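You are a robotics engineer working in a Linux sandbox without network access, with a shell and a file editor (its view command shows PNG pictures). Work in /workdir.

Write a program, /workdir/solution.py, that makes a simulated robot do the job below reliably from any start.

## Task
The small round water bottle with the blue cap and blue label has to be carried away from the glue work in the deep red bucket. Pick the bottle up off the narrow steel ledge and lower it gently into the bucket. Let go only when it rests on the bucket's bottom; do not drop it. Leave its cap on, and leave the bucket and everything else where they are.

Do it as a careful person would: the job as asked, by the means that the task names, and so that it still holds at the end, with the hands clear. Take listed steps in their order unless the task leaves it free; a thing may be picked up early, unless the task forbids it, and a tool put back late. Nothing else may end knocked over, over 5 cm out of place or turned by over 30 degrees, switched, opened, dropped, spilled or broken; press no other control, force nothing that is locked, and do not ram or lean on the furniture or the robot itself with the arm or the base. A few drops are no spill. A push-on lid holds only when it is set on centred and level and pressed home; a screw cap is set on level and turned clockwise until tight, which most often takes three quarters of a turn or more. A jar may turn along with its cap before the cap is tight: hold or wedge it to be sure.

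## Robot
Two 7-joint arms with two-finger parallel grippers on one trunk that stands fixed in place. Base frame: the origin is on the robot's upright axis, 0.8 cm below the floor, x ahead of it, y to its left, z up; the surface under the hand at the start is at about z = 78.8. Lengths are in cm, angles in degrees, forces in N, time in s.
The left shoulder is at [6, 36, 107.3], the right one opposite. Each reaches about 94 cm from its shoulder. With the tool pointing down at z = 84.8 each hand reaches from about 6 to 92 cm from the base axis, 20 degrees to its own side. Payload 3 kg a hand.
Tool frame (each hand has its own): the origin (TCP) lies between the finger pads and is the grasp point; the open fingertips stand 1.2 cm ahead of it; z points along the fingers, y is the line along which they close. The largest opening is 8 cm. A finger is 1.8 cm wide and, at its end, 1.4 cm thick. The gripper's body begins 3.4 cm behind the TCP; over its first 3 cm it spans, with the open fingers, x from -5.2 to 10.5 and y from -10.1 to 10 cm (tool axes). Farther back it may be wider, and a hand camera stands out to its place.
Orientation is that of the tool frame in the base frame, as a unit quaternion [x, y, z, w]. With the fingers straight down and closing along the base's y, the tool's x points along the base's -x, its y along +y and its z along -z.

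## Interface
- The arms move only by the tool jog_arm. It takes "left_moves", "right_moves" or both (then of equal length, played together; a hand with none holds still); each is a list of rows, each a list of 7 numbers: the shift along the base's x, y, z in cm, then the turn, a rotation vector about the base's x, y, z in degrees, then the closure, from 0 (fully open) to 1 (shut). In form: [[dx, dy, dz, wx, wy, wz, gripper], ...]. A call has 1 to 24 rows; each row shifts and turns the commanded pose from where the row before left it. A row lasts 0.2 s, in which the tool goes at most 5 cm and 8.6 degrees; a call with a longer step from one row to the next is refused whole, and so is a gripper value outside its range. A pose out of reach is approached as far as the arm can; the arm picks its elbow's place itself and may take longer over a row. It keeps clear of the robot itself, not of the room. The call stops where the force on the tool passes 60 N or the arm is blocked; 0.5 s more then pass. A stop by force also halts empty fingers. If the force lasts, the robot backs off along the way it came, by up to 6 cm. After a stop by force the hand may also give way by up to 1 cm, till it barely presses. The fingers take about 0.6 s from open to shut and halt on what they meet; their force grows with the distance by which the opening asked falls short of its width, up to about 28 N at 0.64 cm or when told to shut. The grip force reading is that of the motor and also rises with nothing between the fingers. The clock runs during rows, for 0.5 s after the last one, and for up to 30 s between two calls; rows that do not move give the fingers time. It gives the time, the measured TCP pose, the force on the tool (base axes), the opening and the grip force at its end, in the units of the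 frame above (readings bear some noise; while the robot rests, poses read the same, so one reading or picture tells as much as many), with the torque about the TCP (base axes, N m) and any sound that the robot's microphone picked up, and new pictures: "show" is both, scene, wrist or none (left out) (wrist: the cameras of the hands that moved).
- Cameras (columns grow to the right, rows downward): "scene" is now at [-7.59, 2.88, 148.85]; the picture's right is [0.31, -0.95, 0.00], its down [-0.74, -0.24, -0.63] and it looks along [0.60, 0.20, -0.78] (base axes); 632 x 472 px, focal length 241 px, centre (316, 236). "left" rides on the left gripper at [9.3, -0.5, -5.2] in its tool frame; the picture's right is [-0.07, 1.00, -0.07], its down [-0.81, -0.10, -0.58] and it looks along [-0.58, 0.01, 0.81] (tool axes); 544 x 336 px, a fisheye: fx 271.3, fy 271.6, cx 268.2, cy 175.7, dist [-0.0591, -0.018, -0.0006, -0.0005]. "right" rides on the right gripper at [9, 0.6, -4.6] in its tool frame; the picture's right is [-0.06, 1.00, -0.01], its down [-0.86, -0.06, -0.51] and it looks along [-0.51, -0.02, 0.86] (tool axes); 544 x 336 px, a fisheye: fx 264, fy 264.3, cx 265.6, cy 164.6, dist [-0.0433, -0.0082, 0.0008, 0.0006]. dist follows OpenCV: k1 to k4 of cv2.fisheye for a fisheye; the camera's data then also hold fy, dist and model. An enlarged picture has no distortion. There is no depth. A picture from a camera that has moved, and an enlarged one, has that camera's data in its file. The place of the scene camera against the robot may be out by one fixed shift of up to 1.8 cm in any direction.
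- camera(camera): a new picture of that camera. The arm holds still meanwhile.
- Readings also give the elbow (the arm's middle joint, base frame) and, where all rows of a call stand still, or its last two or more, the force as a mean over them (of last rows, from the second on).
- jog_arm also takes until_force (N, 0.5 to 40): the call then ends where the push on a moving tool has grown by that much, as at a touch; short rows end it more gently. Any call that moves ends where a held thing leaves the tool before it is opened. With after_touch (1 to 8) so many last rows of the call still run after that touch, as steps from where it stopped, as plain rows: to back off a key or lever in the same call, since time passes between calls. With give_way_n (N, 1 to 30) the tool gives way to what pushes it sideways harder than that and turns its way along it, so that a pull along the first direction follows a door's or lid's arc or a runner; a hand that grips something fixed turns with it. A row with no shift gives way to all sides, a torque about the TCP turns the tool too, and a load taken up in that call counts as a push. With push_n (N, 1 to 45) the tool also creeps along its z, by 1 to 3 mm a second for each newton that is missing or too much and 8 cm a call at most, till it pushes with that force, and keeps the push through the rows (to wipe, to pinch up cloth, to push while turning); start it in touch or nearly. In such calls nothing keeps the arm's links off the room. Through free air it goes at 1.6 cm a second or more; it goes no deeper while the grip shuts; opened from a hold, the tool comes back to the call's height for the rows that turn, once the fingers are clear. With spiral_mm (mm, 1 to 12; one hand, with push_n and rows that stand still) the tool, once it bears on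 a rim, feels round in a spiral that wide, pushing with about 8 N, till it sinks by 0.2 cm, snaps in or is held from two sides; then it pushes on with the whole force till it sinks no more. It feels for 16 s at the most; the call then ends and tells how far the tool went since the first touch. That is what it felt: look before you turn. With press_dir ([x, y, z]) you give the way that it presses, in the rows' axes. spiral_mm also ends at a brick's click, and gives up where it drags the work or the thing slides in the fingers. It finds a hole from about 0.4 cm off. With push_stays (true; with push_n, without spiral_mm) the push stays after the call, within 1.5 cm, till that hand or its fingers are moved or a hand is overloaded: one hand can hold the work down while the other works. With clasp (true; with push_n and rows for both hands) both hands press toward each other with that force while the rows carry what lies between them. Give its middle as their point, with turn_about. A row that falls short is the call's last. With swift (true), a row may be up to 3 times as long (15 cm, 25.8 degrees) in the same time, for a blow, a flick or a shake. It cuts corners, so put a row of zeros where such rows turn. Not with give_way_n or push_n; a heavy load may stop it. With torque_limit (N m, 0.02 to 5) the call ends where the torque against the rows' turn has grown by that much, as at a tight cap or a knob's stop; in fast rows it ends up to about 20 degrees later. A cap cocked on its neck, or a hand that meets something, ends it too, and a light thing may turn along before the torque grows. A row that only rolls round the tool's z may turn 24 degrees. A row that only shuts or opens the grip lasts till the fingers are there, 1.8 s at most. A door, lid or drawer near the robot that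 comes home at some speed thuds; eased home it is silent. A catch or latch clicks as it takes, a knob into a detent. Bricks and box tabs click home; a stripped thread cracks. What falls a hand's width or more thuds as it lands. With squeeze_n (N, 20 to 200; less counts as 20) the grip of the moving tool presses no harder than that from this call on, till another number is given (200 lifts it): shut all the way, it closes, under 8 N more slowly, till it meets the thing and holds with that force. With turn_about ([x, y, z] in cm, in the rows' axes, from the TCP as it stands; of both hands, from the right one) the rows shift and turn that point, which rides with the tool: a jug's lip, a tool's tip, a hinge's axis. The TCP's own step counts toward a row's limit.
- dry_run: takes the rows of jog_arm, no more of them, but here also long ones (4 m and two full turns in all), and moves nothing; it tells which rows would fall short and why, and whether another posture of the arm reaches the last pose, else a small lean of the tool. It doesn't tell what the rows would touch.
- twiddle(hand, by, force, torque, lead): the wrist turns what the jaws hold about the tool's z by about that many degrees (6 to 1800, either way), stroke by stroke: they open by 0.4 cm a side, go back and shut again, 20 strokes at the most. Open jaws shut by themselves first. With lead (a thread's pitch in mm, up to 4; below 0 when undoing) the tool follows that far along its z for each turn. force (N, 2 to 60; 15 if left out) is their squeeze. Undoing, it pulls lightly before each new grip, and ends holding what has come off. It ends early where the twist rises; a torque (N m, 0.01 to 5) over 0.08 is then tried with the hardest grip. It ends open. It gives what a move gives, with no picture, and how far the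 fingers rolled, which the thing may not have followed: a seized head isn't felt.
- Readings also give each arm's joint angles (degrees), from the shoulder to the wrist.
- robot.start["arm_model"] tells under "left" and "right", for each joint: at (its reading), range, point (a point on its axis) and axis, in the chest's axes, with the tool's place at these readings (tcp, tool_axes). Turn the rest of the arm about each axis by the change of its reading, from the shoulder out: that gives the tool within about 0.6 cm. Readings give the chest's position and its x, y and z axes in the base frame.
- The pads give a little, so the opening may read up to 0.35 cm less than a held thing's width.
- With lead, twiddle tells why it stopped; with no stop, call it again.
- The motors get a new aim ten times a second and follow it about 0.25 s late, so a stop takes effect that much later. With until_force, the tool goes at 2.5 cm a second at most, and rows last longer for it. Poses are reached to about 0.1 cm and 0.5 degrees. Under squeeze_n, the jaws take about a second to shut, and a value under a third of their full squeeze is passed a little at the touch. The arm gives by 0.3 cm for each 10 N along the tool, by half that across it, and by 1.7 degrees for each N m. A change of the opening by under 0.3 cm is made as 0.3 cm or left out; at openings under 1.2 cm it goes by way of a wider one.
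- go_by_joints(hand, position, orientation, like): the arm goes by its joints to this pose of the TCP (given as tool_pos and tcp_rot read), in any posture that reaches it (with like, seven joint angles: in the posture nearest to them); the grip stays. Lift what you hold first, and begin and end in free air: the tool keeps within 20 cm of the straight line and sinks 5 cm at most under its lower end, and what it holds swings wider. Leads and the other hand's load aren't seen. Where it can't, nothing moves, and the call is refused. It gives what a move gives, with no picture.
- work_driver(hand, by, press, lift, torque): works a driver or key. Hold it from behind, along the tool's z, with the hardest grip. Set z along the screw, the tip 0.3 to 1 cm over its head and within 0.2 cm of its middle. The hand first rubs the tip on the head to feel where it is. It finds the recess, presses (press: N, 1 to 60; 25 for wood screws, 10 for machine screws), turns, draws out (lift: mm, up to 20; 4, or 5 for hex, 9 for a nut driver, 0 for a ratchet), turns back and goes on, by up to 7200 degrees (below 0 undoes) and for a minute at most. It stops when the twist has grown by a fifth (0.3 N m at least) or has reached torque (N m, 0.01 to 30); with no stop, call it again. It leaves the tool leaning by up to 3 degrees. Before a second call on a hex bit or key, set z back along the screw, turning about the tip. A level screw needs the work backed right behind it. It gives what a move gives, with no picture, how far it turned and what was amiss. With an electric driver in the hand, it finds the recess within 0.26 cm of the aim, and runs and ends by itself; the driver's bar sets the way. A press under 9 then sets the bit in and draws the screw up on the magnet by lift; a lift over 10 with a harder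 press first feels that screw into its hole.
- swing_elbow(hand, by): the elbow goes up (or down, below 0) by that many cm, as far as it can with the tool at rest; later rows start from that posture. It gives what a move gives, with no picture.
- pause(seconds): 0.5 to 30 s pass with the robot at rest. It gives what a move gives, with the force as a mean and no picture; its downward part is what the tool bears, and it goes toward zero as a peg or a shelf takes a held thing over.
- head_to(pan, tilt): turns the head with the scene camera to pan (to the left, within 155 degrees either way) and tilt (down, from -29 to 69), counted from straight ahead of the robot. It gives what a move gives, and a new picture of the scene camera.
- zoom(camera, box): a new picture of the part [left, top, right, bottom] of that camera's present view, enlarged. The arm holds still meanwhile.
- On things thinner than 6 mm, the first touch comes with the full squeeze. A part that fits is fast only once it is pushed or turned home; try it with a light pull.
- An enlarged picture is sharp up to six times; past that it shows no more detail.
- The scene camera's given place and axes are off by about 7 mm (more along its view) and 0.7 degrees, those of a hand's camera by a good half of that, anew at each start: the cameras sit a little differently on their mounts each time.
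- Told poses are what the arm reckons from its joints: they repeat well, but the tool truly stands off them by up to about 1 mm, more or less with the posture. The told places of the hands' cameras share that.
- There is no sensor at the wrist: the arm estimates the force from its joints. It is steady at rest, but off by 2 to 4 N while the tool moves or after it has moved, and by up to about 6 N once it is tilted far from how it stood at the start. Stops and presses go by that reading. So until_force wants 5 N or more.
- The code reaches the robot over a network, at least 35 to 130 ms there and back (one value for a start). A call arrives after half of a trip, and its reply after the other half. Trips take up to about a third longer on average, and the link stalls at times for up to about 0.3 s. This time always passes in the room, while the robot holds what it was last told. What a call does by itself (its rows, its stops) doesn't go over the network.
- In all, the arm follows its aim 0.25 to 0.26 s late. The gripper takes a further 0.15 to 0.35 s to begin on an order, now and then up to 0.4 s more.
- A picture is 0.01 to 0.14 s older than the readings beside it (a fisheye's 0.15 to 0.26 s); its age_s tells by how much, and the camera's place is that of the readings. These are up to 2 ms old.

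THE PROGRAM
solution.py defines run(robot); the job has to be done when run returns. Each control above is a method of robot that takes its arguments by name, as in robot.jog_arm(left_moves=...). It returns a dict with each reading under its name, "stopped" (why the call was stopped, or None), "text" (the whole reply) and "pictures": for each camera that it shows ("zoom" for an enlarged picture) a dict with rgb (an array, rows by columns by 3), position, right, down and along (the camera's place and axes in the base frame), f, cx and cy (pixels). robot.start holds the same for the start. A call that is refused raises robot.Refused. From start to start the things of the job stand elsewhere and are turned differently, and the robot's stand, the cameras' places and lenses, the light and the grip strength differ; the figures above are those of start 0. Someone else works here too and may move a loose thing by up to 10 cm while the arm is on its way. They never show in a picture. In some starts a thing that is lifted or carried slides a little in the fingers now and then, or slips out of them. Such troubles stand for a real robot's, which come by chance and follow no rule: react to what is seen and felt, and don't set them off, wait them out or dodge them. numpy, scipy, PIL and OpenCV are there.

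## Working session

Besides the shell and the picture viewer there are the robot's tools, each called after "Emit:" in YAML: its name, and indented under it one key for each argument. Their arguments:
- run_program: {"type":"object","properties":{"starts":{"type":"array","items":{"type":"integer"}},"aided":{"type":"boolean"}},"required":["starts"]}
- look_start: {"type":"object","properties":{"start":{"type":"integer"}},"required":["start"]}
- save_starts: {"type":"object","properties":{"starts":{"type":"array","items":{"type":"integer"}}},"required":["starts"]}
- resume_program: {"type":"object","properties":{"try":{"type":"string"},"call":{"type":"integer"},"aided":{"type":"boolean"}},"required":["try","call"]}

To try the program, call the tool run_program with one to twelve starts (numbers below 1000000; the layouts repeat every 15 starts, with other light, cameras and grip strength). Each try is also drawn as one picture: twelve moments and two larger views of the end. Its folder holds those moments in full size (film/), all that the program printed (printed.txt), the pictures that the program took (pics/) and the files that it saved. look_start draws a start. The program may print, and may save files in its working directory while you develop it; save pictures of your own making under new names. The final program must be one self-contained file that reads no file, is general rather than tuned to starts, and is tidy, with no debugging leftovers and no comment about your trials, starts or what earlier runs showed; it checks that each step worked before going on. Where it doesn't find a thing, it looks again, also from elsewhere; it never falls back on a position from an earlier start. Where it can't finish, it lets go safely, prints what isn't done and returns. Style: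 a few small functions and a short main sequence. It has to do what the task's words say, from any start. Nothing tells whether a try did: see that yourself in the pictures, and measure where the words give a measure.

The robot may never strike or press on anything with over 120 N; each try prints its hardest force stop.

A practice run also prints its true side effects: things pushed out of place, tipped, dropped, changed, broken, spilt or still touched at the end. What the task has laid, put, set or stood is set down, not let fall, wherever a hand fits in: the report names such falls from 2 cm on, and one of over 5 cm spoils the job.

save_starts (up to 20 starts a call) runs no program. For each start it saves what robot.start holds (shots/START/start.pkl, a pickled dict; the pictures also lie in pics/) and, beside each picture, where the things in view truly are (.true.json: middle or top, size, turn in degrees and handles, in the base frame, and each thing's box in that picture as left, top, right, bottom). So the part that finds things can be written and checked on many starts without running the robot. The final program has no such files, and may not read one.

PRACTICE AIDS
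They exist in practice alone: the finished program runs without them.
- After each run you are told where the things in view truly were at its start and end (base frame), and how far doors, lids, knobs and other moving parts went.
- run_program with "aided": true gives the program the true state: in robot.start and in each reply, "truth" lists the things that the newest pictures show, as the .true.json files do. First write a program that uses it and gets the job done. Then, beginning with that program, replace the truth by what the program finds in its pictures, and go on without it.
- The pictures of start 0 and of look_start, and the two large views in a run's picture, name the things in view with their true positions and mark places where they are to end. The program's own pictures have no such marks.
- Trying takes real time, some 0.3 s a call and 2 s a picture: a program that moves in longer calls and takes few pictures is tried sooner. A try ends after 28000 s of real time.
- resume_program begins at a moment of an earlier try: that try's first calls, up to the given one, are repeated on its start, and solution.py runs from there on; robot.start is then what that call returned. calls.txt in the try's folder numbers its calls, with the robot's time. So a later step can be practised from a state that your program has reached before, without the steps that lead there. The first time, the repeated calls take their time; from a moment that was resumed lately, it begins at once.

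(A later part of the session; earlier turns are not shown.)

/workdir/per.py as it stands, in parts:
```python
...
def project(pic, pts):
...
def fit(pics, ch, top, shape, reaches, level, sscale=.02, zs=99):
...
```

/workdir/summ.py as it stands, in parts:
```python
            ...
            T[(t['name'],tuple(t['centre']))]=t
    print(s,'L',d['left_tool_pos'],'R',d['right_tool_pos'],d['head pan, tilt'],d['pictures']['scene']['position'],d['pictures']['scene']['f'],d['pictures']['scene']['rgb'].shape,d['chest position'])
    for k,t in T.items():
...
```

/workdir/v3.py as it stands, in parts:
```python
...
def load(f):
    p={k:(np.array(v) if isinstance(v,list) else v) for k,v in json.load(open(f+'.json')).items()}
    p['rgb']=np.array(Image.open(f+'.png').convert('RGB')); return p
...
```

View /workdir/m0.png

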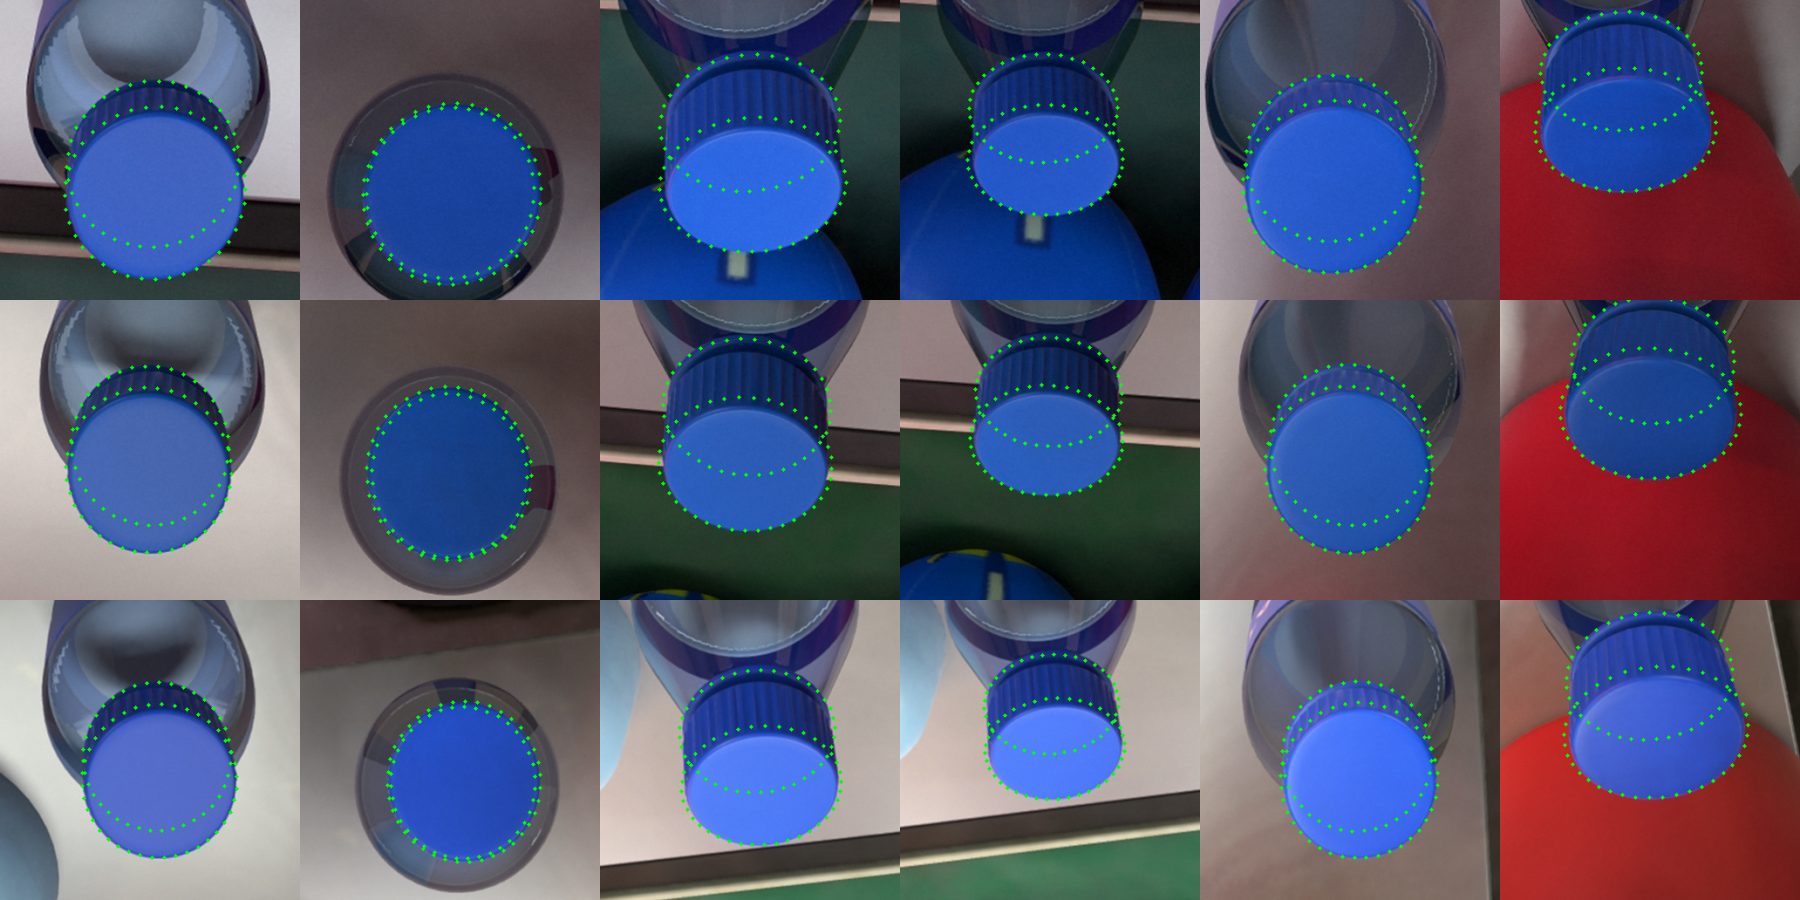

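```bash
cd /workdir; cat > v5.py <<'E'
from per import *
import pickle,glob
from scipy.spatial.transform import Rotation as R
np.set_printoptions(precision=2,suppress=True,linewidth=200,sign=' ',floatmode='fixed')
def corr(p,m):
    A=np.array([p['right'],p['down'],p['along']])
    B=R.from_rotvec(m[3:]@A,degrees=True).apply(A)
    return {**p,'position':p['position']+m[:3]@A,'right':B[0],'down':B[1],'along':B[2]}
for CAP,BK in [((1.68,1.65,1.9),(13.6,9.6,26.5)),((1.68,1.65,2.0),(13.7,10,26.5)),((1.68,1.6,2.1),(13.8,10.2,26.5))]:
  print(CAP,BK)
  for s in [13,14,15,8]:
    L={t:(r,T) for t,r,T in pickle.load(open(f'runs/005_start{s}/log.pkl','rb'))}
    P=lambda t:list(L[t][0]['pictures'].values())[0]
    T=L['low'][1]; z0=T['small water bottle']['foot_top_z'][0]
    cap=np.r_[T['small water bottle']['centre'][:2],z0+15.13]; rim=np.r_[T['red bucket']['centre'][:2],z0+26.5]
    Q=R.from_quat(L['low'][0]['right_tcp_rot']).inv()
    pics=[P(t+'z') for t in 'ACBED']
    F=[fit([p],2,cap,CAP,[1.,.5,.3],.3,.001) for p in pics]
    def res(x):
        o=[]
        for p,(e,q) in zip(pics,F):
            o+=list((np.array(project(corr(p,x[3:]),x[:3]))-project(p,e[:3]))/p['f']/.002)
        return np.r_[o,x[3:6]/.3,x[6:]/.3]
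    r=least_squares(res,np.r_[cap,np.zeros(6)]); x=r.x
    e,q=fit([corr(P('lowz'),x[3:])],2,x[:3],CAP,[.8,.4,.3],.3,.03,.01)
    o=''
    for t in ['bview','over','high']:
        k,kq=fit([corr(P(t),x[3:])],0,rim,BK,[3,1.5,1.5],.45,.001); o+=f' {Q.apply(k[:3]-rim)} {kq:.2f}'
    print(s,Q.apply(x[:3]-cap),'res %.1f'%abs(r.fun[:10]).max(),'q%.2f'%min(q for _,q in F),'low',Q.apply(e[:3]-cap)[:2],'%.3f %.2f'%(e[3],q),o)
E
python3 v5.py
```

```text
(1.68, 1.65, 1.9) (13.6, 9.6, 26.5)
13 [-0.04  0.02  0.14] res 0.6 q0.81 low [ 0.10  0.06] 1.021 0.92  [ 0.41  0.09 -0.11] 0.71 [ 0.18  0.23 -0.06] 0.39 [ 0.97 -0.05 -0.27] 0.69
14 [-0.00 -0.06 -0.19] res 0.8 q0.81 low [ 0.03  0.11] 1.022 0.92  [ 0.31 -0.07 -0.38] 0.61 [ 0.00 -0.08 -0.32] 0.42 [ 0.84 -0.21 -0.09] 0.64
15 [-0.05 -0.02  0.08] res 0.5 q0.83 low [-0.21 -0.01] 1.057 0.92  [ 0.54 -0.01 -0.39] 0.82 [ 0.37 -0.16 -0.59] 0.44 [ 1.11 -0.07 -0.06] 0.62
8 [-0.05 -0.00  0.00] res 0.9 q0.82 low [-0.00  0.01] 1.031 0.89  [ 0.45  0.18 -0.21] 0.71 [ 0.40  0.18 -0.05] 0.47 [ 1.07 -0.14 -0.13] 0.58
(1.68, 1.65, 2.0) (13.7, 10, 26.5)
13 [-0.04  0.03  0.12] res 0.6 q0.81 low [ 0.10  0.06] 1.009 0.92  [ 0.30  0.10  0.06] 0.72 [ 0.09  0.23  0.06] 0.39 [ 0.46 -0.09 -0.02] 0.67
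14 [-0.00 -0.05 -0.21] res 0.8 q0.81 low [ 0.03  0.11] 1.011 0.92  [ 0.18 -0.07 -0.20] 0.65 [-0.23 -0.24 -0.01] 0.46 [ 0.28 -0.25  0.19] 0.62
15 [-0.05 -0.02  0.05] res 0.6 q0.83 low [-0.21 -0.01] 1.043 0.92  [ 0.43 -0.02 -0.23] 0.82 [ 0.44 -0.24 -0.56] 0.49 [ 0.54 -0.06  0.17] 0.64
8 [-0.05 -0.00 -0.02] res 0.9 q0.82 low [-0.00  0.01] 1.019 0.90  [ 0.34  0.18 -0.05] 0.74 [ 0.31  0.18  0.08] 0.39 [ 0.52 -0.11  0.15] 0.62
(1.68, 1.6, 2.1) (13.8, 10.2, 26.5)
13 [-0.03  0.02  0.11] res 0.6 q0.79 low [ 0.08  0.06] 1.011 0.92  [ 0.18  0.10  0.21] 0.72 [ 0.05  0.23  0.18] 0.38 [ 0.16 -0.10  0.12] 0.65
14 [ 0.00 -0.06 -0.20] res 0.8 q0.81 low [ 0.01  0.11] 1.008 0.86  [ 0.06 -0.07 -0.03] 0.62 [-0.28 -0.25  0.11] 0.49 [-0.00 -0.29  0.35] 0.68
15 [-0.05 -0.02  0.05] res 0.6 q0.82 low [-0.22 -0.01] 1.039 0.92  [ 0.31 -0.03 -0.06] 0.83 [ 0.35 -0.26 -0.42] 0.43 [ 0.21 -0.06  0.34] 0.64
8 [-0.05 -0.01 -0.03] res 0.9 q0.82 low [-0.01  0.01] 1.015 0.89  [ 0.21  0.18  0.12] 0.71 [ 0.24  0.16  0.22] 0.40 [ 0.23 -0.12  0.32] 0.61
```

```bash
cd /workdir; cat > core.py <<'E'
"""Stand the small water bottle in the red bucket, carrying it upright by its cap.

The hand only just fits into the bucket and the cap is small, so both are located by fitting their
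outlines in the hand camera, whose mounting error is first measured by sighting the cap from several
poses. Lengths are in cm and angles in degrees. A thing's place is the middle of its top.
"""
from collections import namedtuple

import cv2
import numpy as np
from scipy import ndimage
from scipy.optimize import least_squares
from scipy.spatial.transform import Rotation

UP = np.array([0.0, 0.0, 1.0])
FLAT = np.array([1.0, 1.0, 0.0])

# An upright, cut-off cone of one colour: its RGB channel and the least purity of that colour.
Cone = namedtuple("Cone", "channel purity top_radius foot_radius height")
BUCKET = Cone(0, 0.45, 13.8, 10.2, 26.5)
CAP = Cone(2, 0.3, 1.68, 1.65, 2.0)
LABEL = Cone(2, 0.3, 2.8, 2.8, 4.5)
BOTTLE_HEIGHT = 15.1
LABEL_DEPTH = 7.1       # from the cap's top down to the label


# ---------------------------------------------------------------- seeing

def project(pic, points):
    """Pixel columns and rows of points given in the base frame."""
    offset = points - pic["position"]
    x, y, z = (offset @ pic[axis] for axis in ("right", "down", "along"))
    if pic.get("model") == "fisheye":
        radius = np.hypot(x, y) + 1e-9
        angle = np.minimum(np.arctan2(radius, z), 1.4)
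        gain = angle * np.polyval([*pic["dist"][::-1], 1], angle ** 2) / radius
    else:
        gain = 1 / np.maximum(z, 1e-3)
    return np.array([pic["cx"] + pic["f"] * gain * x, pic["cy"] + pic.get("fy", pic["f"]) * gain * y]) - 0.5


def purity_at(pic, cone, points):
    """How purely the picture shows the cone's colour at these points (NaN out of view)."""
    rgb = cv2.GaussianBlur(pic["rgb"].astype(np.float32), (0, 0), 0.8)
    lead = rgb[..., cone.channel] - np.delete(rgb, cone.channel, 2).max(2)
    return ndimage.map_coordinates(lead / (rgb.max(2) + 12), project(pic, points)[::-1], order=1, cval=np.nan)


def outline(pic, cone, top, count):
    """The cone's outline as seen from above: offsets from its top, and their outward directions."""
    angle = np.linspace(0, 2 * np.pi, count, endpoint=False)
    outward = np.c_[np.cos(angle), np.sin(angle), np.zeros(count)]
    normal = outward * cone.height - UP * (cone.top_radius - cone.foot_radius)
    near = (pic["position"] - top) @ normal.T > cone.top_radius * cone.height
    foot = outward * cone.foot_radius - UP * cone.height
    return np.where(near[..., None], foot, outward * cone.top_radius), outward


def match(pic, cone, tops, margin):
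    """For each place, the share of the outline with the cone's colour inside it and none outside."""
    offsets, outward = outline(pic, cone, tops, 20)
    points = tops[:, None] + offsets
    purity = purity_at(pic, cone, np.array([points - margin * outward, points + margin * outward]))
    inside, outside = np.clip((purity - cone.purity) / 0.2 + 0.5, 0, 1)
    return np.nan_to_num(inside * (1 - outside)).mean(1)


def grid(middle, spans, step):
    axes = [m + step * np.arange(-(s // step), s // step + 1) for m, s in zip(middle, spans)]
    return np.stack(np.meshgrid(*axes), -1).reshape(-1, 3)
E
cat > v6.py <<'E'
from core import *
import pickle,glob,json,time
np.set_printoptions(precision=1,suppress=True,linewidth=200,sign=' ',floatmode='fixed')
D=[]
for s in range(0,20,2):
    T={t['name']:t for t in json.load(open(f'shots/{s}/pics/000_scene.true.json'))['things']}
    D.append((f's{s}',pickle.load(open(f'shots/{s}/start.pkl','rb'))['pictures']['scene'],T))
for f in sorted(glob.glob('runs/00[45]_*/log.pkl')):
    L={t:(r,T) for t,r,T in pickle.load(open(f,'rb'))}
    D.append((f[7:16],L['head'][0]['pictures']['scene'],L['head'][1]))
for n,p,T in D:
    t0=time.time()
    z0=T['small water bottle']['foot_top_z'][0]
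    cap=np.r_[T['small water bottle']['centre'][:2],z0+15.13]; rim=np.r_[T['red bucket']['centre'][:2],z0+26.5]
    G=grid([55,0,105],[35,60,8],2); s=match(p,BUCKET,G,1.5); k=G[s.argmax()]
    G=grid(k-11.4*UP,[25,50,0],.5); a=match(p,CAP,G,.6); b=match(p,LABEL,G-LABEL_DEPTH*UP,.6); c=(a+b)/2
    i=c.argmax(); far=np.linalg.norm(G-G[i],axis=1)>9
    print(n,k-rim,'%.2f'%s.max(),G[i]-cap,'%.2f %.2f %.2f | %.2f'%(a[i],b[i],c[i],c[far].max()),'%.1fs'%(time.time()-t0))
E
python3 v6.py
```

```text
s0 [ 3.5 -0.9 -0.3] 0.91 [ 2.3 -1.6 -0.3] 0.83 0.30 0.56 | 0.38 0.3s
s2 [ 1.0 -0.4 -0.5] 0.93 [  5.5 -27.5  -0.5] 0.68 0.01 0.34 | 0.33 0.2s
s4 [-0.6 -0.7  0.2] 0.90 [-0.2 -0.6  0.2] 0.81 0.63 0.72 | 0.36 0.2s
s6 [ 2.2 -0.2 -0.4] 0.85 [ 1.9  0.3 -0.4] 0.73 0.35 0.54 | 0.39 0.2s
s8 [-0.4 -2.4 -0.3] 0.82 [-1.0 -1.2 -0.3] 0.86 0.43 0.64 | 0.33 0.2s
s10 [-0.8  0.6  0.7] 0.93 [-0.6  1.1  0.7] 0.80 0.60 0.70 | 0.35 0.2s
s12 [ 2.5 -2.7 -0.6] 0.89 [ 2.1 -2.4 -0.6] 0.27 0.56 0.42 | 0.36 0.2s
s14 [-0.9  0.9 -0.5] 0.94 [ 0.0  0.3 -0.5] 0.88 0.51 0.69 | 0.36 0.2s
s16 [-1.1  0.7  0.0] 0.89 [-1.1  1.1 -0.0] 0.75 0.41 0.58 | 0.34 0.2s
s18 [-1.7  0.1 -1.5] 0.91 [  2.7 -26.5  -1.5] 0.66 0.03 0.34 | 0.33 0.2s
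4_start0/ [ 1.5 -0.9 -0.3] 0.92 [ 2.3 -1.6 -0.3] 0.77 0.25 0.51 | 0.37 0.2s
4_start1/ [ 0.9  0.7  0.0] 0.90 [ 1.4  0.6 -0.0] 0.64 0.54 0.59 | 0.35 0.2s
4_start10 [-0.8  0.6  0.7] 0.92 [-0.6  1.1  0.7] 0.80 0.61 0.71 | 0.36 0.2s
4_start11 [ 2.0 -1.2 -1.4] 0.95 [ 2.8 -1.6 -1.4] 0.83 0.60 0.71 | 0.43 0.2s
4_start2/ [ 1.0 -0.4 -0.5] 0.93 [  5.5 -27.0  -0.5] 0.64 0.02 0.33 | 0.33 0.2s
4_start3/ [ 0.3 -1.9 -1.5] 0.98 [-10.8  -0.5  -1.5] 0.74 0.00 0.37 | 0.31 0.2s
4_start4/ [-0.6 -0.7  0.2] 0.91 [-0.2 -0.6  0.2] 0.81 0.69 0.75 | 0.37 0.2s
4_start5/ [-1.3  1.4 -0.2] 0.94 [-0.2  1.4 -0.2] 0.84 0.40 0.62 | 0.40 0.2s
4_start6/ [ 2.2 -0.2 -0.4] 0.86 [ 1.9  0.3 -0.4] 0.75 0.33 0.54 | 0.40 0.2s
4_start7/ [ 1.0 -1.8  0.1] 0.91 [ 2.2 -2.0  0.1] 0.79 0.48 0.63 | 0.33 0.2s
4_start8/ [-0.4 -0.4 -2.3] 0.95 [ 0.0 -1.2 -2.3] 0.86 0.42 0.64 | 0.32 0.2s
4_start9/ [ 1.8  2.6 -0.1] 0.94 [ 0.9  1.4 -0.1] 0.80 0.57 0.69 | 0.40 0.2s
5_start12 [ 0.5 -0.7 -0.6] 0.80 [ 1.6 -1.9 -0.6] 0.26 0.52 0.39 | 0.32 0.2s
5_start13 [-2.1  0.0 -2.2] 0.97 [-0.9 -0.5 -2.2] 0.88 0.42 0.65 | 0.35 0.2s
5_start14 [-0.9  0.9 -0.5] 0.89 [ 0.0  0.8 -0.5] 0.93 0.43 0.68 | 0.35 0.2s
5_start15 [ 1.5 -0.9 -0.3] 0.96 [ 0.8 -0.1 -0.3] 0.78 0.26 0.52 | 0.36 0.3s
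5_start17 [ 3.0  1.6 -0.5] 0.91 [ 14.5 -10.0  -0.5] 0.42 0.39 0.40 | 0.35 0.2s
5_start18 [-1.7  0.1 -1.5] 0.93 [  2.7 -26.5  -1.5] 0.67 0.04 0.35 | 0.35 0.2s
5_start3/ [ 0.3 -1.9 -1.5] 0.98 [-10.8  -0.5  -1.5] 0.74 0.00 0.37 | 0.31 0.2s
5_start8/ [-0.4 -0.4 -2.3] 0.94 [ 0.0 -1.2 -2.3] 0.85 0.43 0.64 | 0.32 0.2s
```

```bash
cd /workdir; cat > v7.py <<'E'
from core import *
import core
import pickle,glob,json,time
np.set_printoptions(precision=1,suppress=True,linewidth=200,sign=' ',floatmode='fixed')
def match2(pic, cone, tops, margin):
    offsets, outward = outline(pic, cone, tops, 20)
    points = tops[:, None] + offsets
    inside, outside = purity_at(pic, cone, np.array([points - margin * outward, points + margin * outward]))
    return np.nan_to_num(np.clip((inside-cone.purity)/.1+.5,0,1) * np.clip((inside - outside)/.15,0,1)).mean(1)
for f in sorted(glob.glob('runs/00[45]_*/log.pkl')):
    L={t:(r,T) for t,r,T in pickle.load(open(f,'rb'))}
    T=L['head'][1]; o=f[7:16]
    z0=T['small water bottle']['foot_top_z'][0]
    cap=np.r_[T['small water bottle']['centre'][:2],z0+15.13]; rim=np.r_[T['red bucket']['centre'][:2],z0+26.5]
    for m in [match,match2]:
        p=L['high'][0]['pictures']['right']
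        G=grid(rim-10.4*UP,[30,50,0],.4); a=m(p,CAP,G,.6); b=m(p,LABEL,G-LABEL_DEPTH*UP,.6); c=a+.0*b
        i=c.argmax(); far=np.linalg.norm(G-G[i],axis=1)>7; j=np.where(far,c,0).argmax()
        o+=f' {G[i]-cap} %.2f %.2f | %.2f %.2f'%(a[i],b[i],a[j],b[j])
    print(o)
E
python3 v7.py
```

```text
4_start0/ [ 0.1 -0.4  1.0] 0.97 0.38 | 0.78 0.04 [-0.3 -0.4  1.0] 1.00 0.36 | 0.88 0.05
4_start1/ [-0.6 -1.0  1.0] 1.00 0.22 | 0.74 0.05 [-0.6 -1.4  1.0] 1.00 0.10 | 0.92 0.08
4_start10 [-0.2 -0.7  1.0] 1.00 0.21 | 0.76 0.00 [-0.6 -1.1  1.0] 1.00 0.17 | 0.94 0.04
4_start11 [-0.2 -1.0  1.0] 1.00 0.27 | 0.75 0.01 [-0.6 -1.0  1.0] 1.00 0.19 | 0.89 0.08
4_start2/ [-0.3  0.2  1.0] 1.00 0.18 | 0.56 0.17 [-0.3 -0.2  1.0] 1.00 0.18 | 0.75 0.00
4_start3/ [ 0.1 -1.1  1.0] 1.00 0.17 | 0.67 0.13 [ 0.1 -1.5  1.0] 1.00 0.18 | 0.76 0.00
4_start4/ [-0.6 -0.7  1.0] 1.00 0.33 | 0.74 0.00 [-0.6 -1.1  1.0] 1.00 0.18 | 0.91 0.05
4_start5/ [-0.2 -0.7  1.0] 1.00 0.14 | 0.78 0.00 [-0.6 -0.7  1.0] 1.00 0.19 | 0.91 0.00
4_start6/ [-0.2 -1.1  1.0] 1.00 0.19 | 0.76 0.01 [-0.2 -1.1  1.0] 1.00 0.20 | 0.83 0.01
4_start7/ [-0.2 -0.2  1.0] 0.99 0.19 | 0.76 0.05 [-0.6 -0.6  1.0] 1.00 0.23 | 0.87 0.00
4_start8/ [ 0.0 -0.1  1.0] 1.00 0.13 | 0.72 0.04 [ 0.0 -0.1  1.0] 1.00 0.10 | 0.89 0.02
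4_start9/ [-0.2 -0.7  1.0] 1.00 0.26 | 0.77 0.00 [-0.2 -0.7  1.0] 1.00 0.26 | 0.92 0.05
5_start12 [ 0.3 -0.2  1.0] 1.00 0.13 | 0.76 0.18 [-0.1 -0.2  1.0] 1.00 0.15 | 0.87 0.25
5_start13 [ 0.2 -0.2  1.0] 1.00 0.24 | 0.80 0.05 [-0.2 -0.6  1.0] 1.00 0.17 | 0.90 0.06
5_start14 [-0.1 -0.4  1.0] 1.00 0.15 | 0.83 0.05 [-0.1 -0.4  1.0] 1.00 0.16 | 0.91 0.05
5_start15 [-0.3  0.0  1.0] 1.00 0.27 | 0.79 0.00 [-0.3 -0.4  1.0] 1.00 0.20 | 0.90 0.00
5_start17 [-0.3 -0.6  1.0] 1.00 0.14 | 0.55 0.25 [-0.3 -0.6  1.0] 1.00 0.12 | 0.58 0.12
5_start18 [ 0.1 -0.3  1.0] 1.00 0.16 | 0.71 0.16 [ 0.1 -0.3  1.0] 1.00 0.18 | 0.78 0.27
5_start3/ [ 0.1 -1.1  1.0] 1.00 0.16 | 0.67 0.13 [-0.3 -1.1  1.0] 1.00 0.25 | 0.76 0.21
5_start8/ [ 0.0 -0.1  1.0] 1.00 0.13 | 0.73 0.05 [ 0.0 -0.1  1.0] 1.00 0.10 | 0.90 0.05
```

```bash
cd /workdir; cat > main.py <<'E'
"""Stand the small water bottle in the red bucket, carrying it upright by its cap.

The hand only just fits into the bucket and the cap is small, so both are located by fitting their
outlines in the hand camera, whose mounting error is first measured by sighting the cap from several
poses. Lengths are in cm and angles in degrees. A thing's place is the middle of its top.
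"""
from collections import namedtuple

import cv2
import numpy as np
from scipy import ndimage
from scipy.optimize import least_squares
from scipy.spatial.transform import Rotation

UP = np.array([0.0, 0.0, 1.0])
FLAT = np.array([1.0, 1.0, 0.0])

# An upright, cut-off cone of one colour: its RGB channel and the least purity of that colour.
Cone = namedtuple("Cone", "channel purity top_radius foot_radius height")
BUCKET = Cone(0, 0.45, 13.8, 10.2, 26.5)
CAP = Cone(2, 0.3, 1.68, 1.65, 2.0)
BOTTLE_HEIGHT = 15.1

GRIP_DEPTH = 1.05       # of the TCP under the cap's top
HOVER = 21.0            # of the TCP over the cap's top: the empty hand clears the rim
CARRY = 17.5            # of the TCP over the rim: the held bottle clears it
HAND_MIDDLE = 0.7       # the hand with its camera is centred this far along the tool's x
TOUCH_FORCE = 6.0
ATTEMPTS = 5


class Trouble(Exception):
    """A step did not work out."""


# ---------------------------------------------------------------- outlines in pictures

def project(pic, points):
    """Pixel columns and rows of points given in the base frame."""
    offset = points - pic["position"]
    x, y, z = (offset @ pic[axis] for axis in ("right", "down", "along"))
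    if pic.get("model") == "fisheye":
        radius = np.hypot(x, y) + 1e-9
        angle = np.minimum(np.arctan2(radius, z), 1.4)
        gain = angle * np.polyval([*pic["dist"][::-1], 1], angle ** 2) / radius
    else:
        gain = 1 / np.maximum(z, 1e-3)
    return np.array([pic["cx"] + pic["f"] * gain * x, pic["cy"] + pic.get("fy", pic["f"]) * gain * y]) - 0.5


def remounted(pic, mount):
    """The picture with its camera shifted by mount[:3] and turned by mount[3:], in its own axes."""
    axes = np.array([pic["right"], pic["down"], pic["along"]])
    right, down, along = Rotation.from_rotvec(mount[3:] @ axes, degrees=True).apply(axes)
    return {**pic, "position": pic["position"] + mount[:3] @ axes, "right": right, "down": down, "along": along}


def purity_at(pic, cone, points):
    """How purely the picture shows the cone's colour at these points (NaN out of view)."""
    rgb = cv2.GaussianBlur(pic["rgb"].astype(np.float32), (0, 0), 0.8)
    lead = rgb[..., cone.channel] - np.delete(rgb, cone.channel, 2).max(2)
    return ndimage.map_coordinates(lead / (rgb.max(2) + 12), project(pic, points)[::-1], order=1, cval=np.nan)


def outline(pic, cone, top, count):
    """The cone's outline seen from above: offsets from its top, and their outward directions."""
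    angle = np.linspace(0, 2 * np.pi, count, endpoint=False)
    outward = np.c_[np.cos(angle), np.sin(angle), np.zeros(count)]
    normal = outward * cone.height - UP * (cone.top_radius - cone.foot_radius)
    near = (pic["position"] - top) @ normal.T > cone.top_radius * cone.height
    foot = outward * cone.foot_radius - UP * cone.height
    return np.where(near[..., None], foot, outward * cone.top_radius), outward


def search(pic, cone, middle, spans, step):
    """Yield the likeliest places in a box: the cone's colour lies inside its outline and not outside."""
    axes = [m + step * np.arange(-(s // step), s // step + 1) for m, s in zip(middle, spans)]
    tops = np.stack(np.meshgrid(*axes), -1).reshape(-1, 3)
    offsets, outward = outline(pic, cone, tops, 20)
    margin = 0.45 * np.sqrt(cone.top_radius)
    rings = np.array([tops[:, None] + offsets + k * margin * outward for k in (-2, -1, 1, 4)])
    coloured = np.clip((purity_at(pic, cone, rings) - cone.purity) / 0.2 + 0.5, 0, 1)
    score = np.nan_to_num(coloured[:2].min(0) * (1 - np.fmax(*coloured[2:]))).mean(1)
    for _ in range(4):
        best = score.argmax()
        if score[best] < 0.35:
            return
        yield tops[best]
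        score[np.linalg.norm((tops - tops[best]) * FLAT, axis=1) < 2 * cone.top_radius] = 0


def edge_rays(pic, cone, top, size, reach, count):
    """Rays to where the colour ends within reach of the outline, and the offsets that they belong to."""
    offsets, outward = outline(pic, cone, top, count)
    lines = (top + size * offsets)[:, None] + np.linspace(-reach, reach, 41)[:, None] * outward[:, None]
    purity = purity_at(pic, cone, lines)
    drop = np.nan_to_num(purity[:, :-4] - purity[:, 4:]) * (np.fmax.accumulate(purity, 1)[:, :-4] > cone.purity)
    line, edge = np.arange(count), drop.argmax(1)
    found = (drop[line, edge] > 0.06) & (purity[line, np.minimum(edge + 8, 40)] < cone.purity)
    return lines[line, edge + 2][found] - pic["position"], offsets[found]


def fit(pic, cone, guess, height_known=False, count=72):
    """Refine the cone's place; also give the share of its outline that the picture bears out.

    One view can't tell size from distance, so either the height or the size is kept as it is.
    """
    def misses(state):
        wanted = state[:3] + state[3] * offsets - pic["position"]
        crossing = pic["position"] + rays * (wanted[:, 2] / rays[:, 2])[:, None]
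        return (np.hypot(*(crossing - state[:3]).T[:2]) - state[3] * np.hypot(*offsets.T[:2])) / slack

    def costs(state):
        kept = (state[2] - guess[2]) / 0.01 if height_known else (state[3] - 1) / 0.001
        miss = misses(state)
        return np.r_[np.sign(miss) * np.sqrt(np.log1p(miss ** 2)), kept, (state[3] - 1) / 0.03]

    slack = 0.045 * np.sqrt(cone.top_radius)
    state = np.r_[guess, 1.0]
    for reach in (18, 12, 7):
        rays, offsets = edge_rays(pic, cone, state[:3], state[3], reach * slack, count)
        state = least_squares(costs, state).x
    return state[:3], np.sum(np.abs(misses(state)) < 2) / count * (abs(state[3] - 1) < 0.15)


def triangulate(sightings):
    """From (picture, rough place) pairs: the place, the camera's mounting error, the worst miss in degrees."""
    def costs(state):
        misses = [(project(remounted(pic, state[3:]), state[:3]) - project(pic, seen)) / pic["f"]
                  for pic, seen in sightings]
        return np.r_[np.degrees(np.ravel(misses)) / 0.1, state[3:] / 0.3]

    result = least_squares(costs, np.r_[sightings[0][1], np.zeros(6)])
    return result.x[:3], result.x[3:], 0.1 * np.abs(result.fun[:-6]).max()


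# ---------------------------------------------------------------- the arm

def apart(a, b):
    """Level distance between two places."""
    return np.linalg.norm((a - b) * FLAT)


def heading(start, goal):
    """Level unit vector from start toward goal."""
    return (goal - start) * FLAT / apart(goal, start)


def facing(direction, lean=0.0):
    """Fingers down and the hand camera looking along direction; the wrist leans that way by lean."""
    yaw = np.degrees(np.arctan2(direction[1], direction[0]))
    return Rotation.from_euler("ZY", [yaw, 180 + lean], degrees=True)


class Arm:
    """One arm with its gripper and hand camera."""

    def __init__(self, robot, side):
        self.robot, self.side = robot, side
        self.inward = np.array([0.0, 1.0 if side == "right" else -1.0, 0.0])
        self.reply = robot.start
        self.closure = 0.0
        self.mount = np.zeros(6)

    @property
    def place(self):
        return np.array(self.reply[f"{self.side}_tool_pos"])

    @property
    def turn(self):
        return Rotation.from_quat(self.reply[f"{self.side}_tcp_rot"])

    @property
    def holds_cap(self):
        return self.closure == 1 and abs(self.reply[f"{self.side}_finger_gap"] - 2 * CAP.top_radius) < 0.8

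    def jog(self, shift, twist=(0, 0, 0), step=3.0, **options):
        """Shift and turn the tool evenly; tell whether that ran to its end."""
        count = int(max(np.linalg.norm(shift) / step, np.linalg.norm(twist) / 8)) + 1
        row = [*(np.r_[shift, twist] / count).tolist(), self.closure]
        for done in range(0, count, 24):
            self.reply = self.robot.jog_arm(**{f"{self.side}_moves": [row] * min(24, count - done)}, **options)
            if self.reply["stopped"]:
                return False
        return True

    def move(self, place, turn=None, step=3.0):
        """Go straight to a pose, or as near to it as the arm reaches."""
        twist = np.zeros(3) if turn is None else (turn * self.turn.inv()).as_rotvec(degrees=True)
        if not self.jog(place - self.place, twist, step):
            raise Trouble(self.reply["stopped"])

    def reach(self, place, turn=None, step=3.0):
        """Go straight to a pose that has to be met."""
        for _ in range(2):
            self.move(place, turn, step)
            if np.linalg.norm(place - self.place) < 0.35:
                return
        raise Trouble(f"the {self.side} hand does not reach {place.round(1)}")

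    def rise(self, height):
        if self.place[2] < height - 0.5:
            self.move(self.place * FLAT + height * UP, step=2.5)

    def grip(self, closure):
        self.closure = closure
        self.jog(np.zeros(3))

    def look(self):
        return remounted(self.robot.camera(camera=self.side)["pictures"][self.side], self.mount)

    def enlarge(self, pic, point):
        """An enlarged picture of the surroundings of a point that the present picture shows."""
        size = np.array(pic["rgb"].shape[1::-1])
        half = np.clip(4.5 * pic["f"] / np.linalg.norm(point - pic["position"]), 45, size.min() / 2)
        middle = np.clip(project(pic, point), half, size - half)
        box = np.r_[middle - half, middle + half].astype(int).tolist()
        return remounted(self.robot.zoom(camera=self.side, box=box)["pictures"]["zoom"], self.mount)


# ---------------------------------------------------------------- finding the bucket and the bottle

def see_bucket(pic, middle, spans):
    """The bucket's place within a box, or None."""
    for guess in search(pic, BUCKET, middle, spans, 2.0):
        rim, share = fit(pic, BUCKET, guess)
        if share > 0.3 and np.linalg.norm(rim - guess) < 6:
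            return rim
    return None


def see_cap(arm, middle, span, height_known=False):
    """The enlarged picture and the place of the standing bottle's cap near middle, or None."""
    pic = arm.look()
    for guess in search(pic, CAP, middle, (span, span, 0), 0.4):
        enlarged = arm.enlarge(pic, guess)
        cap, share = fit(enlarged, CAP, guess, height_known)
        if share > 0.65 and abs(cap[2] - guess[2]) < 5:
            return enlarged, cap
    return None


def follow_cap(arm, cap, height_known=False):
    """Like see_cap, for a bottle that was just seen at cap and may have been moved since."""
    sighting = see_cap(arm, cap, 13, height_known)
    if sighting is None:
        raise Trouble("the bottle is no longer in sight")
    return sighting


def find_bucket(robot):
    """The bucket's rough place, from the head camera."""
    chest = np.array(robot.start["chest position"])
    for pan, tilt in ((0, 46), (20, 40), (-20, 40), (0, 60)):
        pic = robot.head_to(pan=pan, tilt=tilt)["pictures"]["scene"]
        rim = see_bucket(pic, chest + [55, 0, 0], (35, 50, 12))
        if rim is not None:
            return rim
    raise Trouble("the red bucket is not in sight")


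def find_bottle(arms, rim):
    """Look down on the ledge at each side of the bucket; give the arm that sees the cap, and its place."""
    for arm in arms:
        for ahead, aside, direction in ((3, 28, arm.inward), (-4, 23, (1, 0)), (0, 12, arm.inward)):
            arm.move(rim + [ahead, 0, CARRY] - aside * arm.inward, facing(direction))
            middle = rim - aside * arm.inward - (BUCKET.height - BOTTLE_HEIGHT) * UP
            sighting = see_cap(arm, middle, 28)
            if sighting is not None:
                return arm, sighting[1]
        park(arm)
    raise Trouble("no standing bottle is in sight")


def calibrate(arm, cap, rim):
    """Sight the cap from several poses, which tells the camera's mounting error; give the cap's place."""
    toward = heading(cap, rim)
    across = np.cross(toward, UP) * arm.inward[1]
    arm.mount = np.zeros(6)
    sightings = []
    for direction, lean, back, height in ((across, 0, 0, HOVER), (toward, 0, 0, HOVER), (toward, 20, 0, HOVER),
                                          (toward, -20, 0, HOVER), (toward, 0, 9, 15)):
        turn = facing(direction, lean)
        arm.move(cap + turn.apply([back, 0, -height]), turn)
        sightings.append(follow_cap(arm, cap))
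        cap = sightings[0][1]
    cap, mount, miss = triangulate(sightings)
    if miss > 0.35:
        raise Trouble("the sightings of the bottle disagree")
    arm.mount = mount
    return cap


def view_bucket(arm, rim, toward):
    """The bucket's exact place, seen from over its rim."""
    for back in (7, 14, 0):
        arm.move(rim - back * toward + CARRY * UP, facing(toward))
        seen = see_bucket(arm.look(), rim, (14, 14, 4))
        if seen is not None:
            return seen
    raise Trouble("the hand camera does not see the bucket")


# ---------------------------------------------------------------- the job

def park(arm):
    """Take the hand up and to its own side, clear of the work and of the head camera's view."""
    rest = np.array(arm.robot.start["chest position"]) + [35, 0, 22] - 44 * arm.inward
    arm.rise(rest[2] - 8)
    arm.move(rest, facing((1, 0)), step=4.0)


def approach(arm, cap, rim):
    """Bring the open fingers to just over the cap, the hand's flat side toward the bucket."""
    for _ in range(ATTEMPTS):
        arm.rise(cap[2] + HOVER)
        turn = facing(heading(cap, rim))
        for height, leeway in ((HOVER, 1.0), (3.5, 0.7)):
            arm.reach(cap + height * UP, turn)
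            before, cap = cap, follow_cap(arm, cap, height_known=True)[1]
            if apart(cap, before) > leeway:
                break
        else:
            return cap
    raise Trouble("the bottle does not stay in its place")


def pick_up(arm, cap):
    arm.reach(cap - GRIP_DEPTH * UP, step=1.0)
    arm.grip(1)
    if not arm.holds_cap:
        raise Trouble("the fingers missed the cap")
    arm.move(arm.place + 2 * UP, step=0.7)
    if not arm.holds_cap:
        raise Trouble("the bottle slipped out as it was lifted")


def centre_over(arm, rim):
    """Carry the bottle over the bucket until the whole hand is centred on it; give the bucket's place."""
    toward = arm.turn.apply([-1, 0, 0]) * FLAT
    arm.rise(rim[2] + CARRY)
    for _ in range(ATTEMPTS):
        before, rim = rim, view_bucket(arm, rim, toward)
        if apart(rim, before) < 1.5:
            arm.move(rim + CARRY * UP)
            arm.reach(rim + HAND_MIDDLE * toward + 12 * UP)
            seen = see_bucket(arm.look(), rim, (4, 4, 0))
            if seen is not None and apart(seen, rim) < 1:
                return rim
            arm.rise(rim[2] + CARRY)
    raise Trouble("the hand could not be centred over the bucket")


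def set_down(arm, height):
    """Lower the bottle until it bears, with the TCP at about that height, and only then let go."""
    arm.reach(arm.place * FLAT + (height + 3) * UP, step=1.5)
    touched_at = np.inf
    while arm.holds_cap and arm.place[2] > height - 1:
        if not arm.jog((height - 1.5 - arm.place[2]) * UP, step=0.2, until_force=TOUCH_FORCE):
            # The force reading is noisy: a touch counts once a second one confirms it.
            if arm.holds_cap and touched_at - arm.place[2] < 0.15:
                arm.grip(0)
                return
            touched_at = arm.place[2]
    raise Trouble("the bottle met no support" if arm.holds_cap else "the bottle slipped out")


def withdraw(arm, rim):
    """Lift the open hand out of the bucket and check that the bottle stands in it."""
    cap = arm.place + GRIP_DEPTH * UP
    arm.move(arm.place + 4 * UP, step=1.0)
    arm.rise(rim[2] + 12)
    if apart(follow_cap(arm, cap)[1], rim) > BUCKET.foot_radius:
        raise Trouble("the bottle is not in the bucket")


def put_back(arm, cap, rim):
    """Return the held bottle to where it stood."""
    if apart(arm.place, cap) > 1:
        arm.rise(rim[2] + CARRY)
        arm.move(cap * FLAT + (rim[2] + CARRY) * UP)
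    set_down(arm, cap[2] - GRIP_DEPTH)


def stow_bottle(robot, arms):
    for arm in arms:
        park(arm)
    rim = find_bucket(robot)
    arm, cap = find_bottle(arms, rim)
    if apart(cap, rim) < BUCKET.foot_radius:
        return
    cap = calibrate(arm, cap, rim)
    arm.rise(rim[2] + CARRY)
    rim = view_bucket(arm, rim, heading(cap, rim))
    cap = approach(arm, cap, rim)
    try:
        pick_up(arm, cap)
        rim = centre_over(arm, rim)
        set_down(arm, cap[2] - GRIP_DEPTH)
    finally:
        if arm.holds_cap:
            put_back(arm, cap, rim)
        elif arm.closure:
            arm.grip(0)
    withdraw(arm, rim)


def run(robot):
    arms = [Arm(robot, "right"), Arm(robot, "left")]
    for _ in range(ATTEMPTS):
        try:
            stow_bottle(robot, arms)
            print("Done: the bottle stands in the bucket.")
            return
        except (Trouble, robot.Refused) as trouble:
            print(f"Setback: {trouble}.")
    print("Not done: the bottle has not been set down in the bucket.")
E
cat > debug_tail.py <<'E'


# ======== development logging
import pickle as _pk
np.set_printoptions(precision=2, suppress=True, linewidth=200)
_LOG=[]; _F=[]
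def _w(*a): _F.append(' '.join(str(x) for x in a))
def _wrap(name, fmt):
    f=globals()[name]
    def g(*a,**k):
        if fmt is None: _w('>>',name)
        r=f(*a,**k)
        if fmt: _w('  ',name,fmt(a,k,r))
        return r
    globals()[name]=g
_wrap('fit',lambda a,k,r:f"ch{a[1].channel} guess {a[2]} -> {r[0]} {r[1]:.2f}")
_wrap('triangulate',lambda a,k,r:f"{r[0]} {r[1]} miss {r[2]:.2f}")
for _n in ['find_bucket','find_bottle','calibrate','view_bucket','approach','pick_up','centre_over','set_down','withdraw','put_back','stand_up','find_fallen']:
    if _n in globals(): _wrap(_n,None)
class _Spy:
    def __init__(s,r): s._r=r; s.start=r.start; s.Refused=r.Refused; s.n=0
    def __getattr__(s,n):
        f=getattr(s._r,n)
        def g(**k):
            r=f(**k); s.n+=1
            _LOG.append((s.n,n,k,r))
            if n=='jog_arm':
                h='right' if 'right_moves' in k else 'left'
                tr=' '.join(f"{t['centre']} tilt {t['tilt']}" for t in r.get('truth',[]) if t['name']=='small water bottle')
                extra=[l for l in r['text'].split('\n') if not l.startswith(('t:','left','right','chest','head'))]
                _w(s.n,h,r['t'],r[h+'_tool_pos'],r[h+'_ft_force'],r[h+'_finger_gap'],r[h+'_finger_force'],extra or '',tr)
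            else: _w(s.n,n)
            return r
        return g
_run=run
def run(robot):
    try: _run(_Spy(robot))
    finally:
        open('dbg.txt','w').write('\n'.join(_F)+'\n'); _pk.dump(_LOG,open('log.pkl','wb'))
E
cat main.py debug_tail.py > solution.py; python3 -c "import solution"; df -h . | tail -1
```

```text
/dev/vda        252G  1.9G   80G   3% /
```

Emit:
run_program:
  starts: [20,21,32,33,24,30]

```text
start 20: the program ran to its end; ended at 59 s after 47 calls; force stops 0; side effects: none; picture: runs/006_start20/film.png
truly, at the start (base frame, cm): small water bottle middle [47.7, -17.9, 86.1], turned 89.0 degrees; red bucket middle [52.3, 4.6, 91.9], turned 84.0 degrees; red bucket handle middle [65.5, 3.2, 102.5], turned to 93.0 degrees (shut 93.0, open -93.0); screw cap middle [47.7, -17.9, 93.0], turned 89.0 degrees; brush in the cup middle [52.3, -39.1, 86.9], turned -29.0 degrees; brush in the cup middle [51.1, -41.7, 87.0], turned -30.0 degrees
truly, at the end (base frame, cm): small water bottle middle [52.6, 5.0, 86.5], turned 89.0 degrees; red bucket middle [52.3, 4.6, 91.9], turned 84.0 degrees; red bucket handle middle [65.5, 3.2, 102.5], turned to 93.0 degrees (shut 93.0, open -93.0); screw cap middle [52.6, 5.0, 93.4], turned 89.0 degrees
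truly, parts that move: red bucket handle turns from 93 (shut) to -93 (open) degrees: 93 at the start, 93 to 93 on the way, 93 at the end; ninth entry curtain strip turns from 0 (shut) to 60 (open) degrees: -0 at the start, -0 to -0 on the way, -0 at the end
Done: the bottle stands in the bucket.

start 21: the program ran to its end; ended at 62 s after 48 calls; force stops 0; side effects: none; picture: runs/006_start21/film.png
truly, at the start (base frame, cm): small water bottle middle [54.6, -12.3, 86.3], turned 100.0 degrees; red bucket middle [52.8, 12.2, 92.1], turned 95.0 degrees; red bucket handle middle [66.0, 13.3, 102.7], turned to 93.0 degrees (shut 93.0, open -93.0); screw cap middle [54.6, -12.3, 93.2], turned 100.0 degrees
truly, at the end (base frame, cm): small water bottle middle [52.9, 12.8, 86.7], turned 99.0 degrees; red bucket middle [52.8, 12.2, 92.1], turned 95.0 degrees; red bucket handle middle [66.0, 13.3, 102.7], turned to 93.0 degrees (shut 93.0, open -93.0); screw cap middle [52.9, 12.8, 93.6], turned 99.0 degrees
truly, parts that move: red bucket handle turns from 93 (shut) to -93 (open) degrees: 93 at the start, 93 to 93 on the way, 93 at the end; ninth entry curtain strip turns from 0 (shut) to 60 (open) degrees: -0 at the start, -0 to -0 on the way, -0 at the end; eighth entry curtain strip turns from 0 (shut) to 60 (open) degrees: -0 at the start, -0 to -0 on the way, -0 at the end
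Done: the bottle stands in the bucket.

start 32: the program ran to its end; ended at 74 s after 79 calls; force stops 0; side effects: none; picture: runs/006_start32/film.png
truly, at the start (base frame, cm): small water bottle middle [65.5, -7.1, 84.4], turned 132.0 degrees; red bucket middle [54.0, 12.4, 90.3], turned 94.0 degrees; red bucket handle middle [67.2, 13.3, 100.8], turned to 93.0 degrees (shut 93.0, open -93.0)
truly, at the end (base frame, cm): small water bottle middle [65.5, -7.1, 84.4], turned 132.0 degrees; red bucket middle [54.0, 12.4, 90.3], turned 94.0 degrees; screw cap middle [65.5, -7.1, 91.4], turned 132.0 degrees; red bucket handle middle [67.2, 13.3, 100.8], turned to 93.0 degrees (shut 93.0, open -93.0); small blue bowl middle [56.1, -20.0, 79.5], turned 117.0 degrees; glued upper middle [82.4, -8.4, 78.5]; glued upper middle [81.5, 5.1, 78.5]; glued upper middle [83.3, -21.8, 78.5]
truly, parts that move: red bucket handle turns from 93 (shut) to -93 (open) degrees: 93 at the start, 93 to 93 on the way, 93 at the end
Setback: the bottle is no longer in sight.
Setback: the bottle is no longer in sight.
Setback: the bottle is no longer in sight.
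Setback: the bottle is no longer in sight.
Setback: the bottle is no longer in sight.
Not done: the bottle has not been set down in the bucket.

start 33: the program ran to its end; ended at 58 s after 48 calls; force stops 0; side effects: none; picture: runs/006_start33/film.png
truly, at the start (base frame, cm): small water bottle middle [63.8, -5.0, 85.4], turned -159.0 degrees; red bucket middle [54.7, 15.9, 91.2], turned 91.0 degrees; red bucket handle middle [68.0, 16.2, 101.8], turned to 93.0 degrees (shut 93.0, open -93.0)
truly, at the end (base frame, cm): small water bottle middle [54.7, 16.2, 85.8], turned -159.0 degrees; red bucket middle [54.7, 15.9, 91.2], turned 91.0 degrees; red bucket handle middle [68.0, 16.2, 101.8], turned to 93.0 degrees (shut 93.0, open -93.0); screw cap middle [54.7, 16.2, 92.7], turned -159.0 degrees
truly, parts that move: red bucket handle turns from 93 (shut) to -93 (open) degrees: 93 at the start, 93 to 93 on the way, 93 at the end; ninth entry curtain strip turns from 0 (shut) to 60 (open) degrees: -0 at the start, -0 to -0 on the way, -0 at the end; eighth entry curtain strip turns from 0 (shut) to 60 (open) degrees: -0 at the start, -0 to -0 on the way, -0 at the end
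Done: the bottle stands in the bucket.

start 24: the program ran to its end; ended at 56 s after 47 calls; force stops 0; side effects: none; picture: runs/006_start24/film.png
truly, at the start (base frame, cm): small water bottle middle [46.6, -7.9, 86.0], turned -132.0 degrees; red bucket middle [53.2, 11.4, 91.9], turned 87.0 degrees; red bucket handle middle [66.4, 10.8, 102.4], turned to 93.0 degrees (shut 93.0, open -93.0); screw cap middle [46.6, -7.9, 93.0], turned -132.0 degrees
truly, at the end (base frame, cm): small water bottle middle [53.6, 11.9, 86.4], turned -132.0 degrees; red bucket middle [53.2, 11.4, 91.9], turned 87.0 degrees; red bucket handle middle [66.4, 10.8, 102.4], turned to 93.0 degrees (shut 93.0, open -93.0); screw cap middle [53.6, 11.9, 93.4], turned -132.0 degrees
truly, parts that move: red bucket handle turns from 93 (shut) to -93 (open) degrees: 93 at the start, 93 to 93 on the way, 93 at the end
Done: the bottle stands in the bucket.

start 30: the program ran to its end; ended at 57 s after 47 calls; force stops 0; side effects: none; picture: runs/006_start30/film.png
truly, at the start (base frame, cm): small water bottle middle [46.2, -17.9, 86.2], turned -91.0 degrees; red bucket middle [51.5, 10.9, 92.0], turned -87.0 degrees; red bucket handle middle [38.3, 10.3, 102.6], turned to 93.0 degrees (shut 93.0, open -93.0); screw cap middle [46.2, -17.9, 93.1], turned -91.0 degrees; small white box middle [64.4, -64.5, 117.4], turned 106.0 degrees; bottle of cleaner middle [79.1, -62.6, 126.7], turned 157.0 degrees; brush in the cup middle [53.5, -39.8, 87.1], turned 65.0 degrees; brush in the cup middle [50.8, -38.8, 87.0], turned 66.0 degrees
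truly, at the end (base frame, cm): small water bottle middle [51.8, 11.2, 86.6], turned -91.0 degrees; red bucket middle [51.5, 10.9, 92.0], turned -87.0 degrees; red bucket handle middle [38.3, 10.3, 102.6], turned to 93.0 degrees (shut 93.0, open -93.0); screw cap middle [51.8, 11.2, 93.5], turned -91.0 degrees; glued upper middle [76.8, 7.5, 80.3]
truly, parts that move: red bucket handle turns from 93 (shut) to -93 (open) degrees: 93 at the start, 93 to 93 on the way, 93 at the end; ninth entry curtain strip turns from 0 (shut) to 60 (open) degrees: -0 at the start, -0 to -0 on the way, -0 at the end
Done: the bottle stands in the bucket.
```

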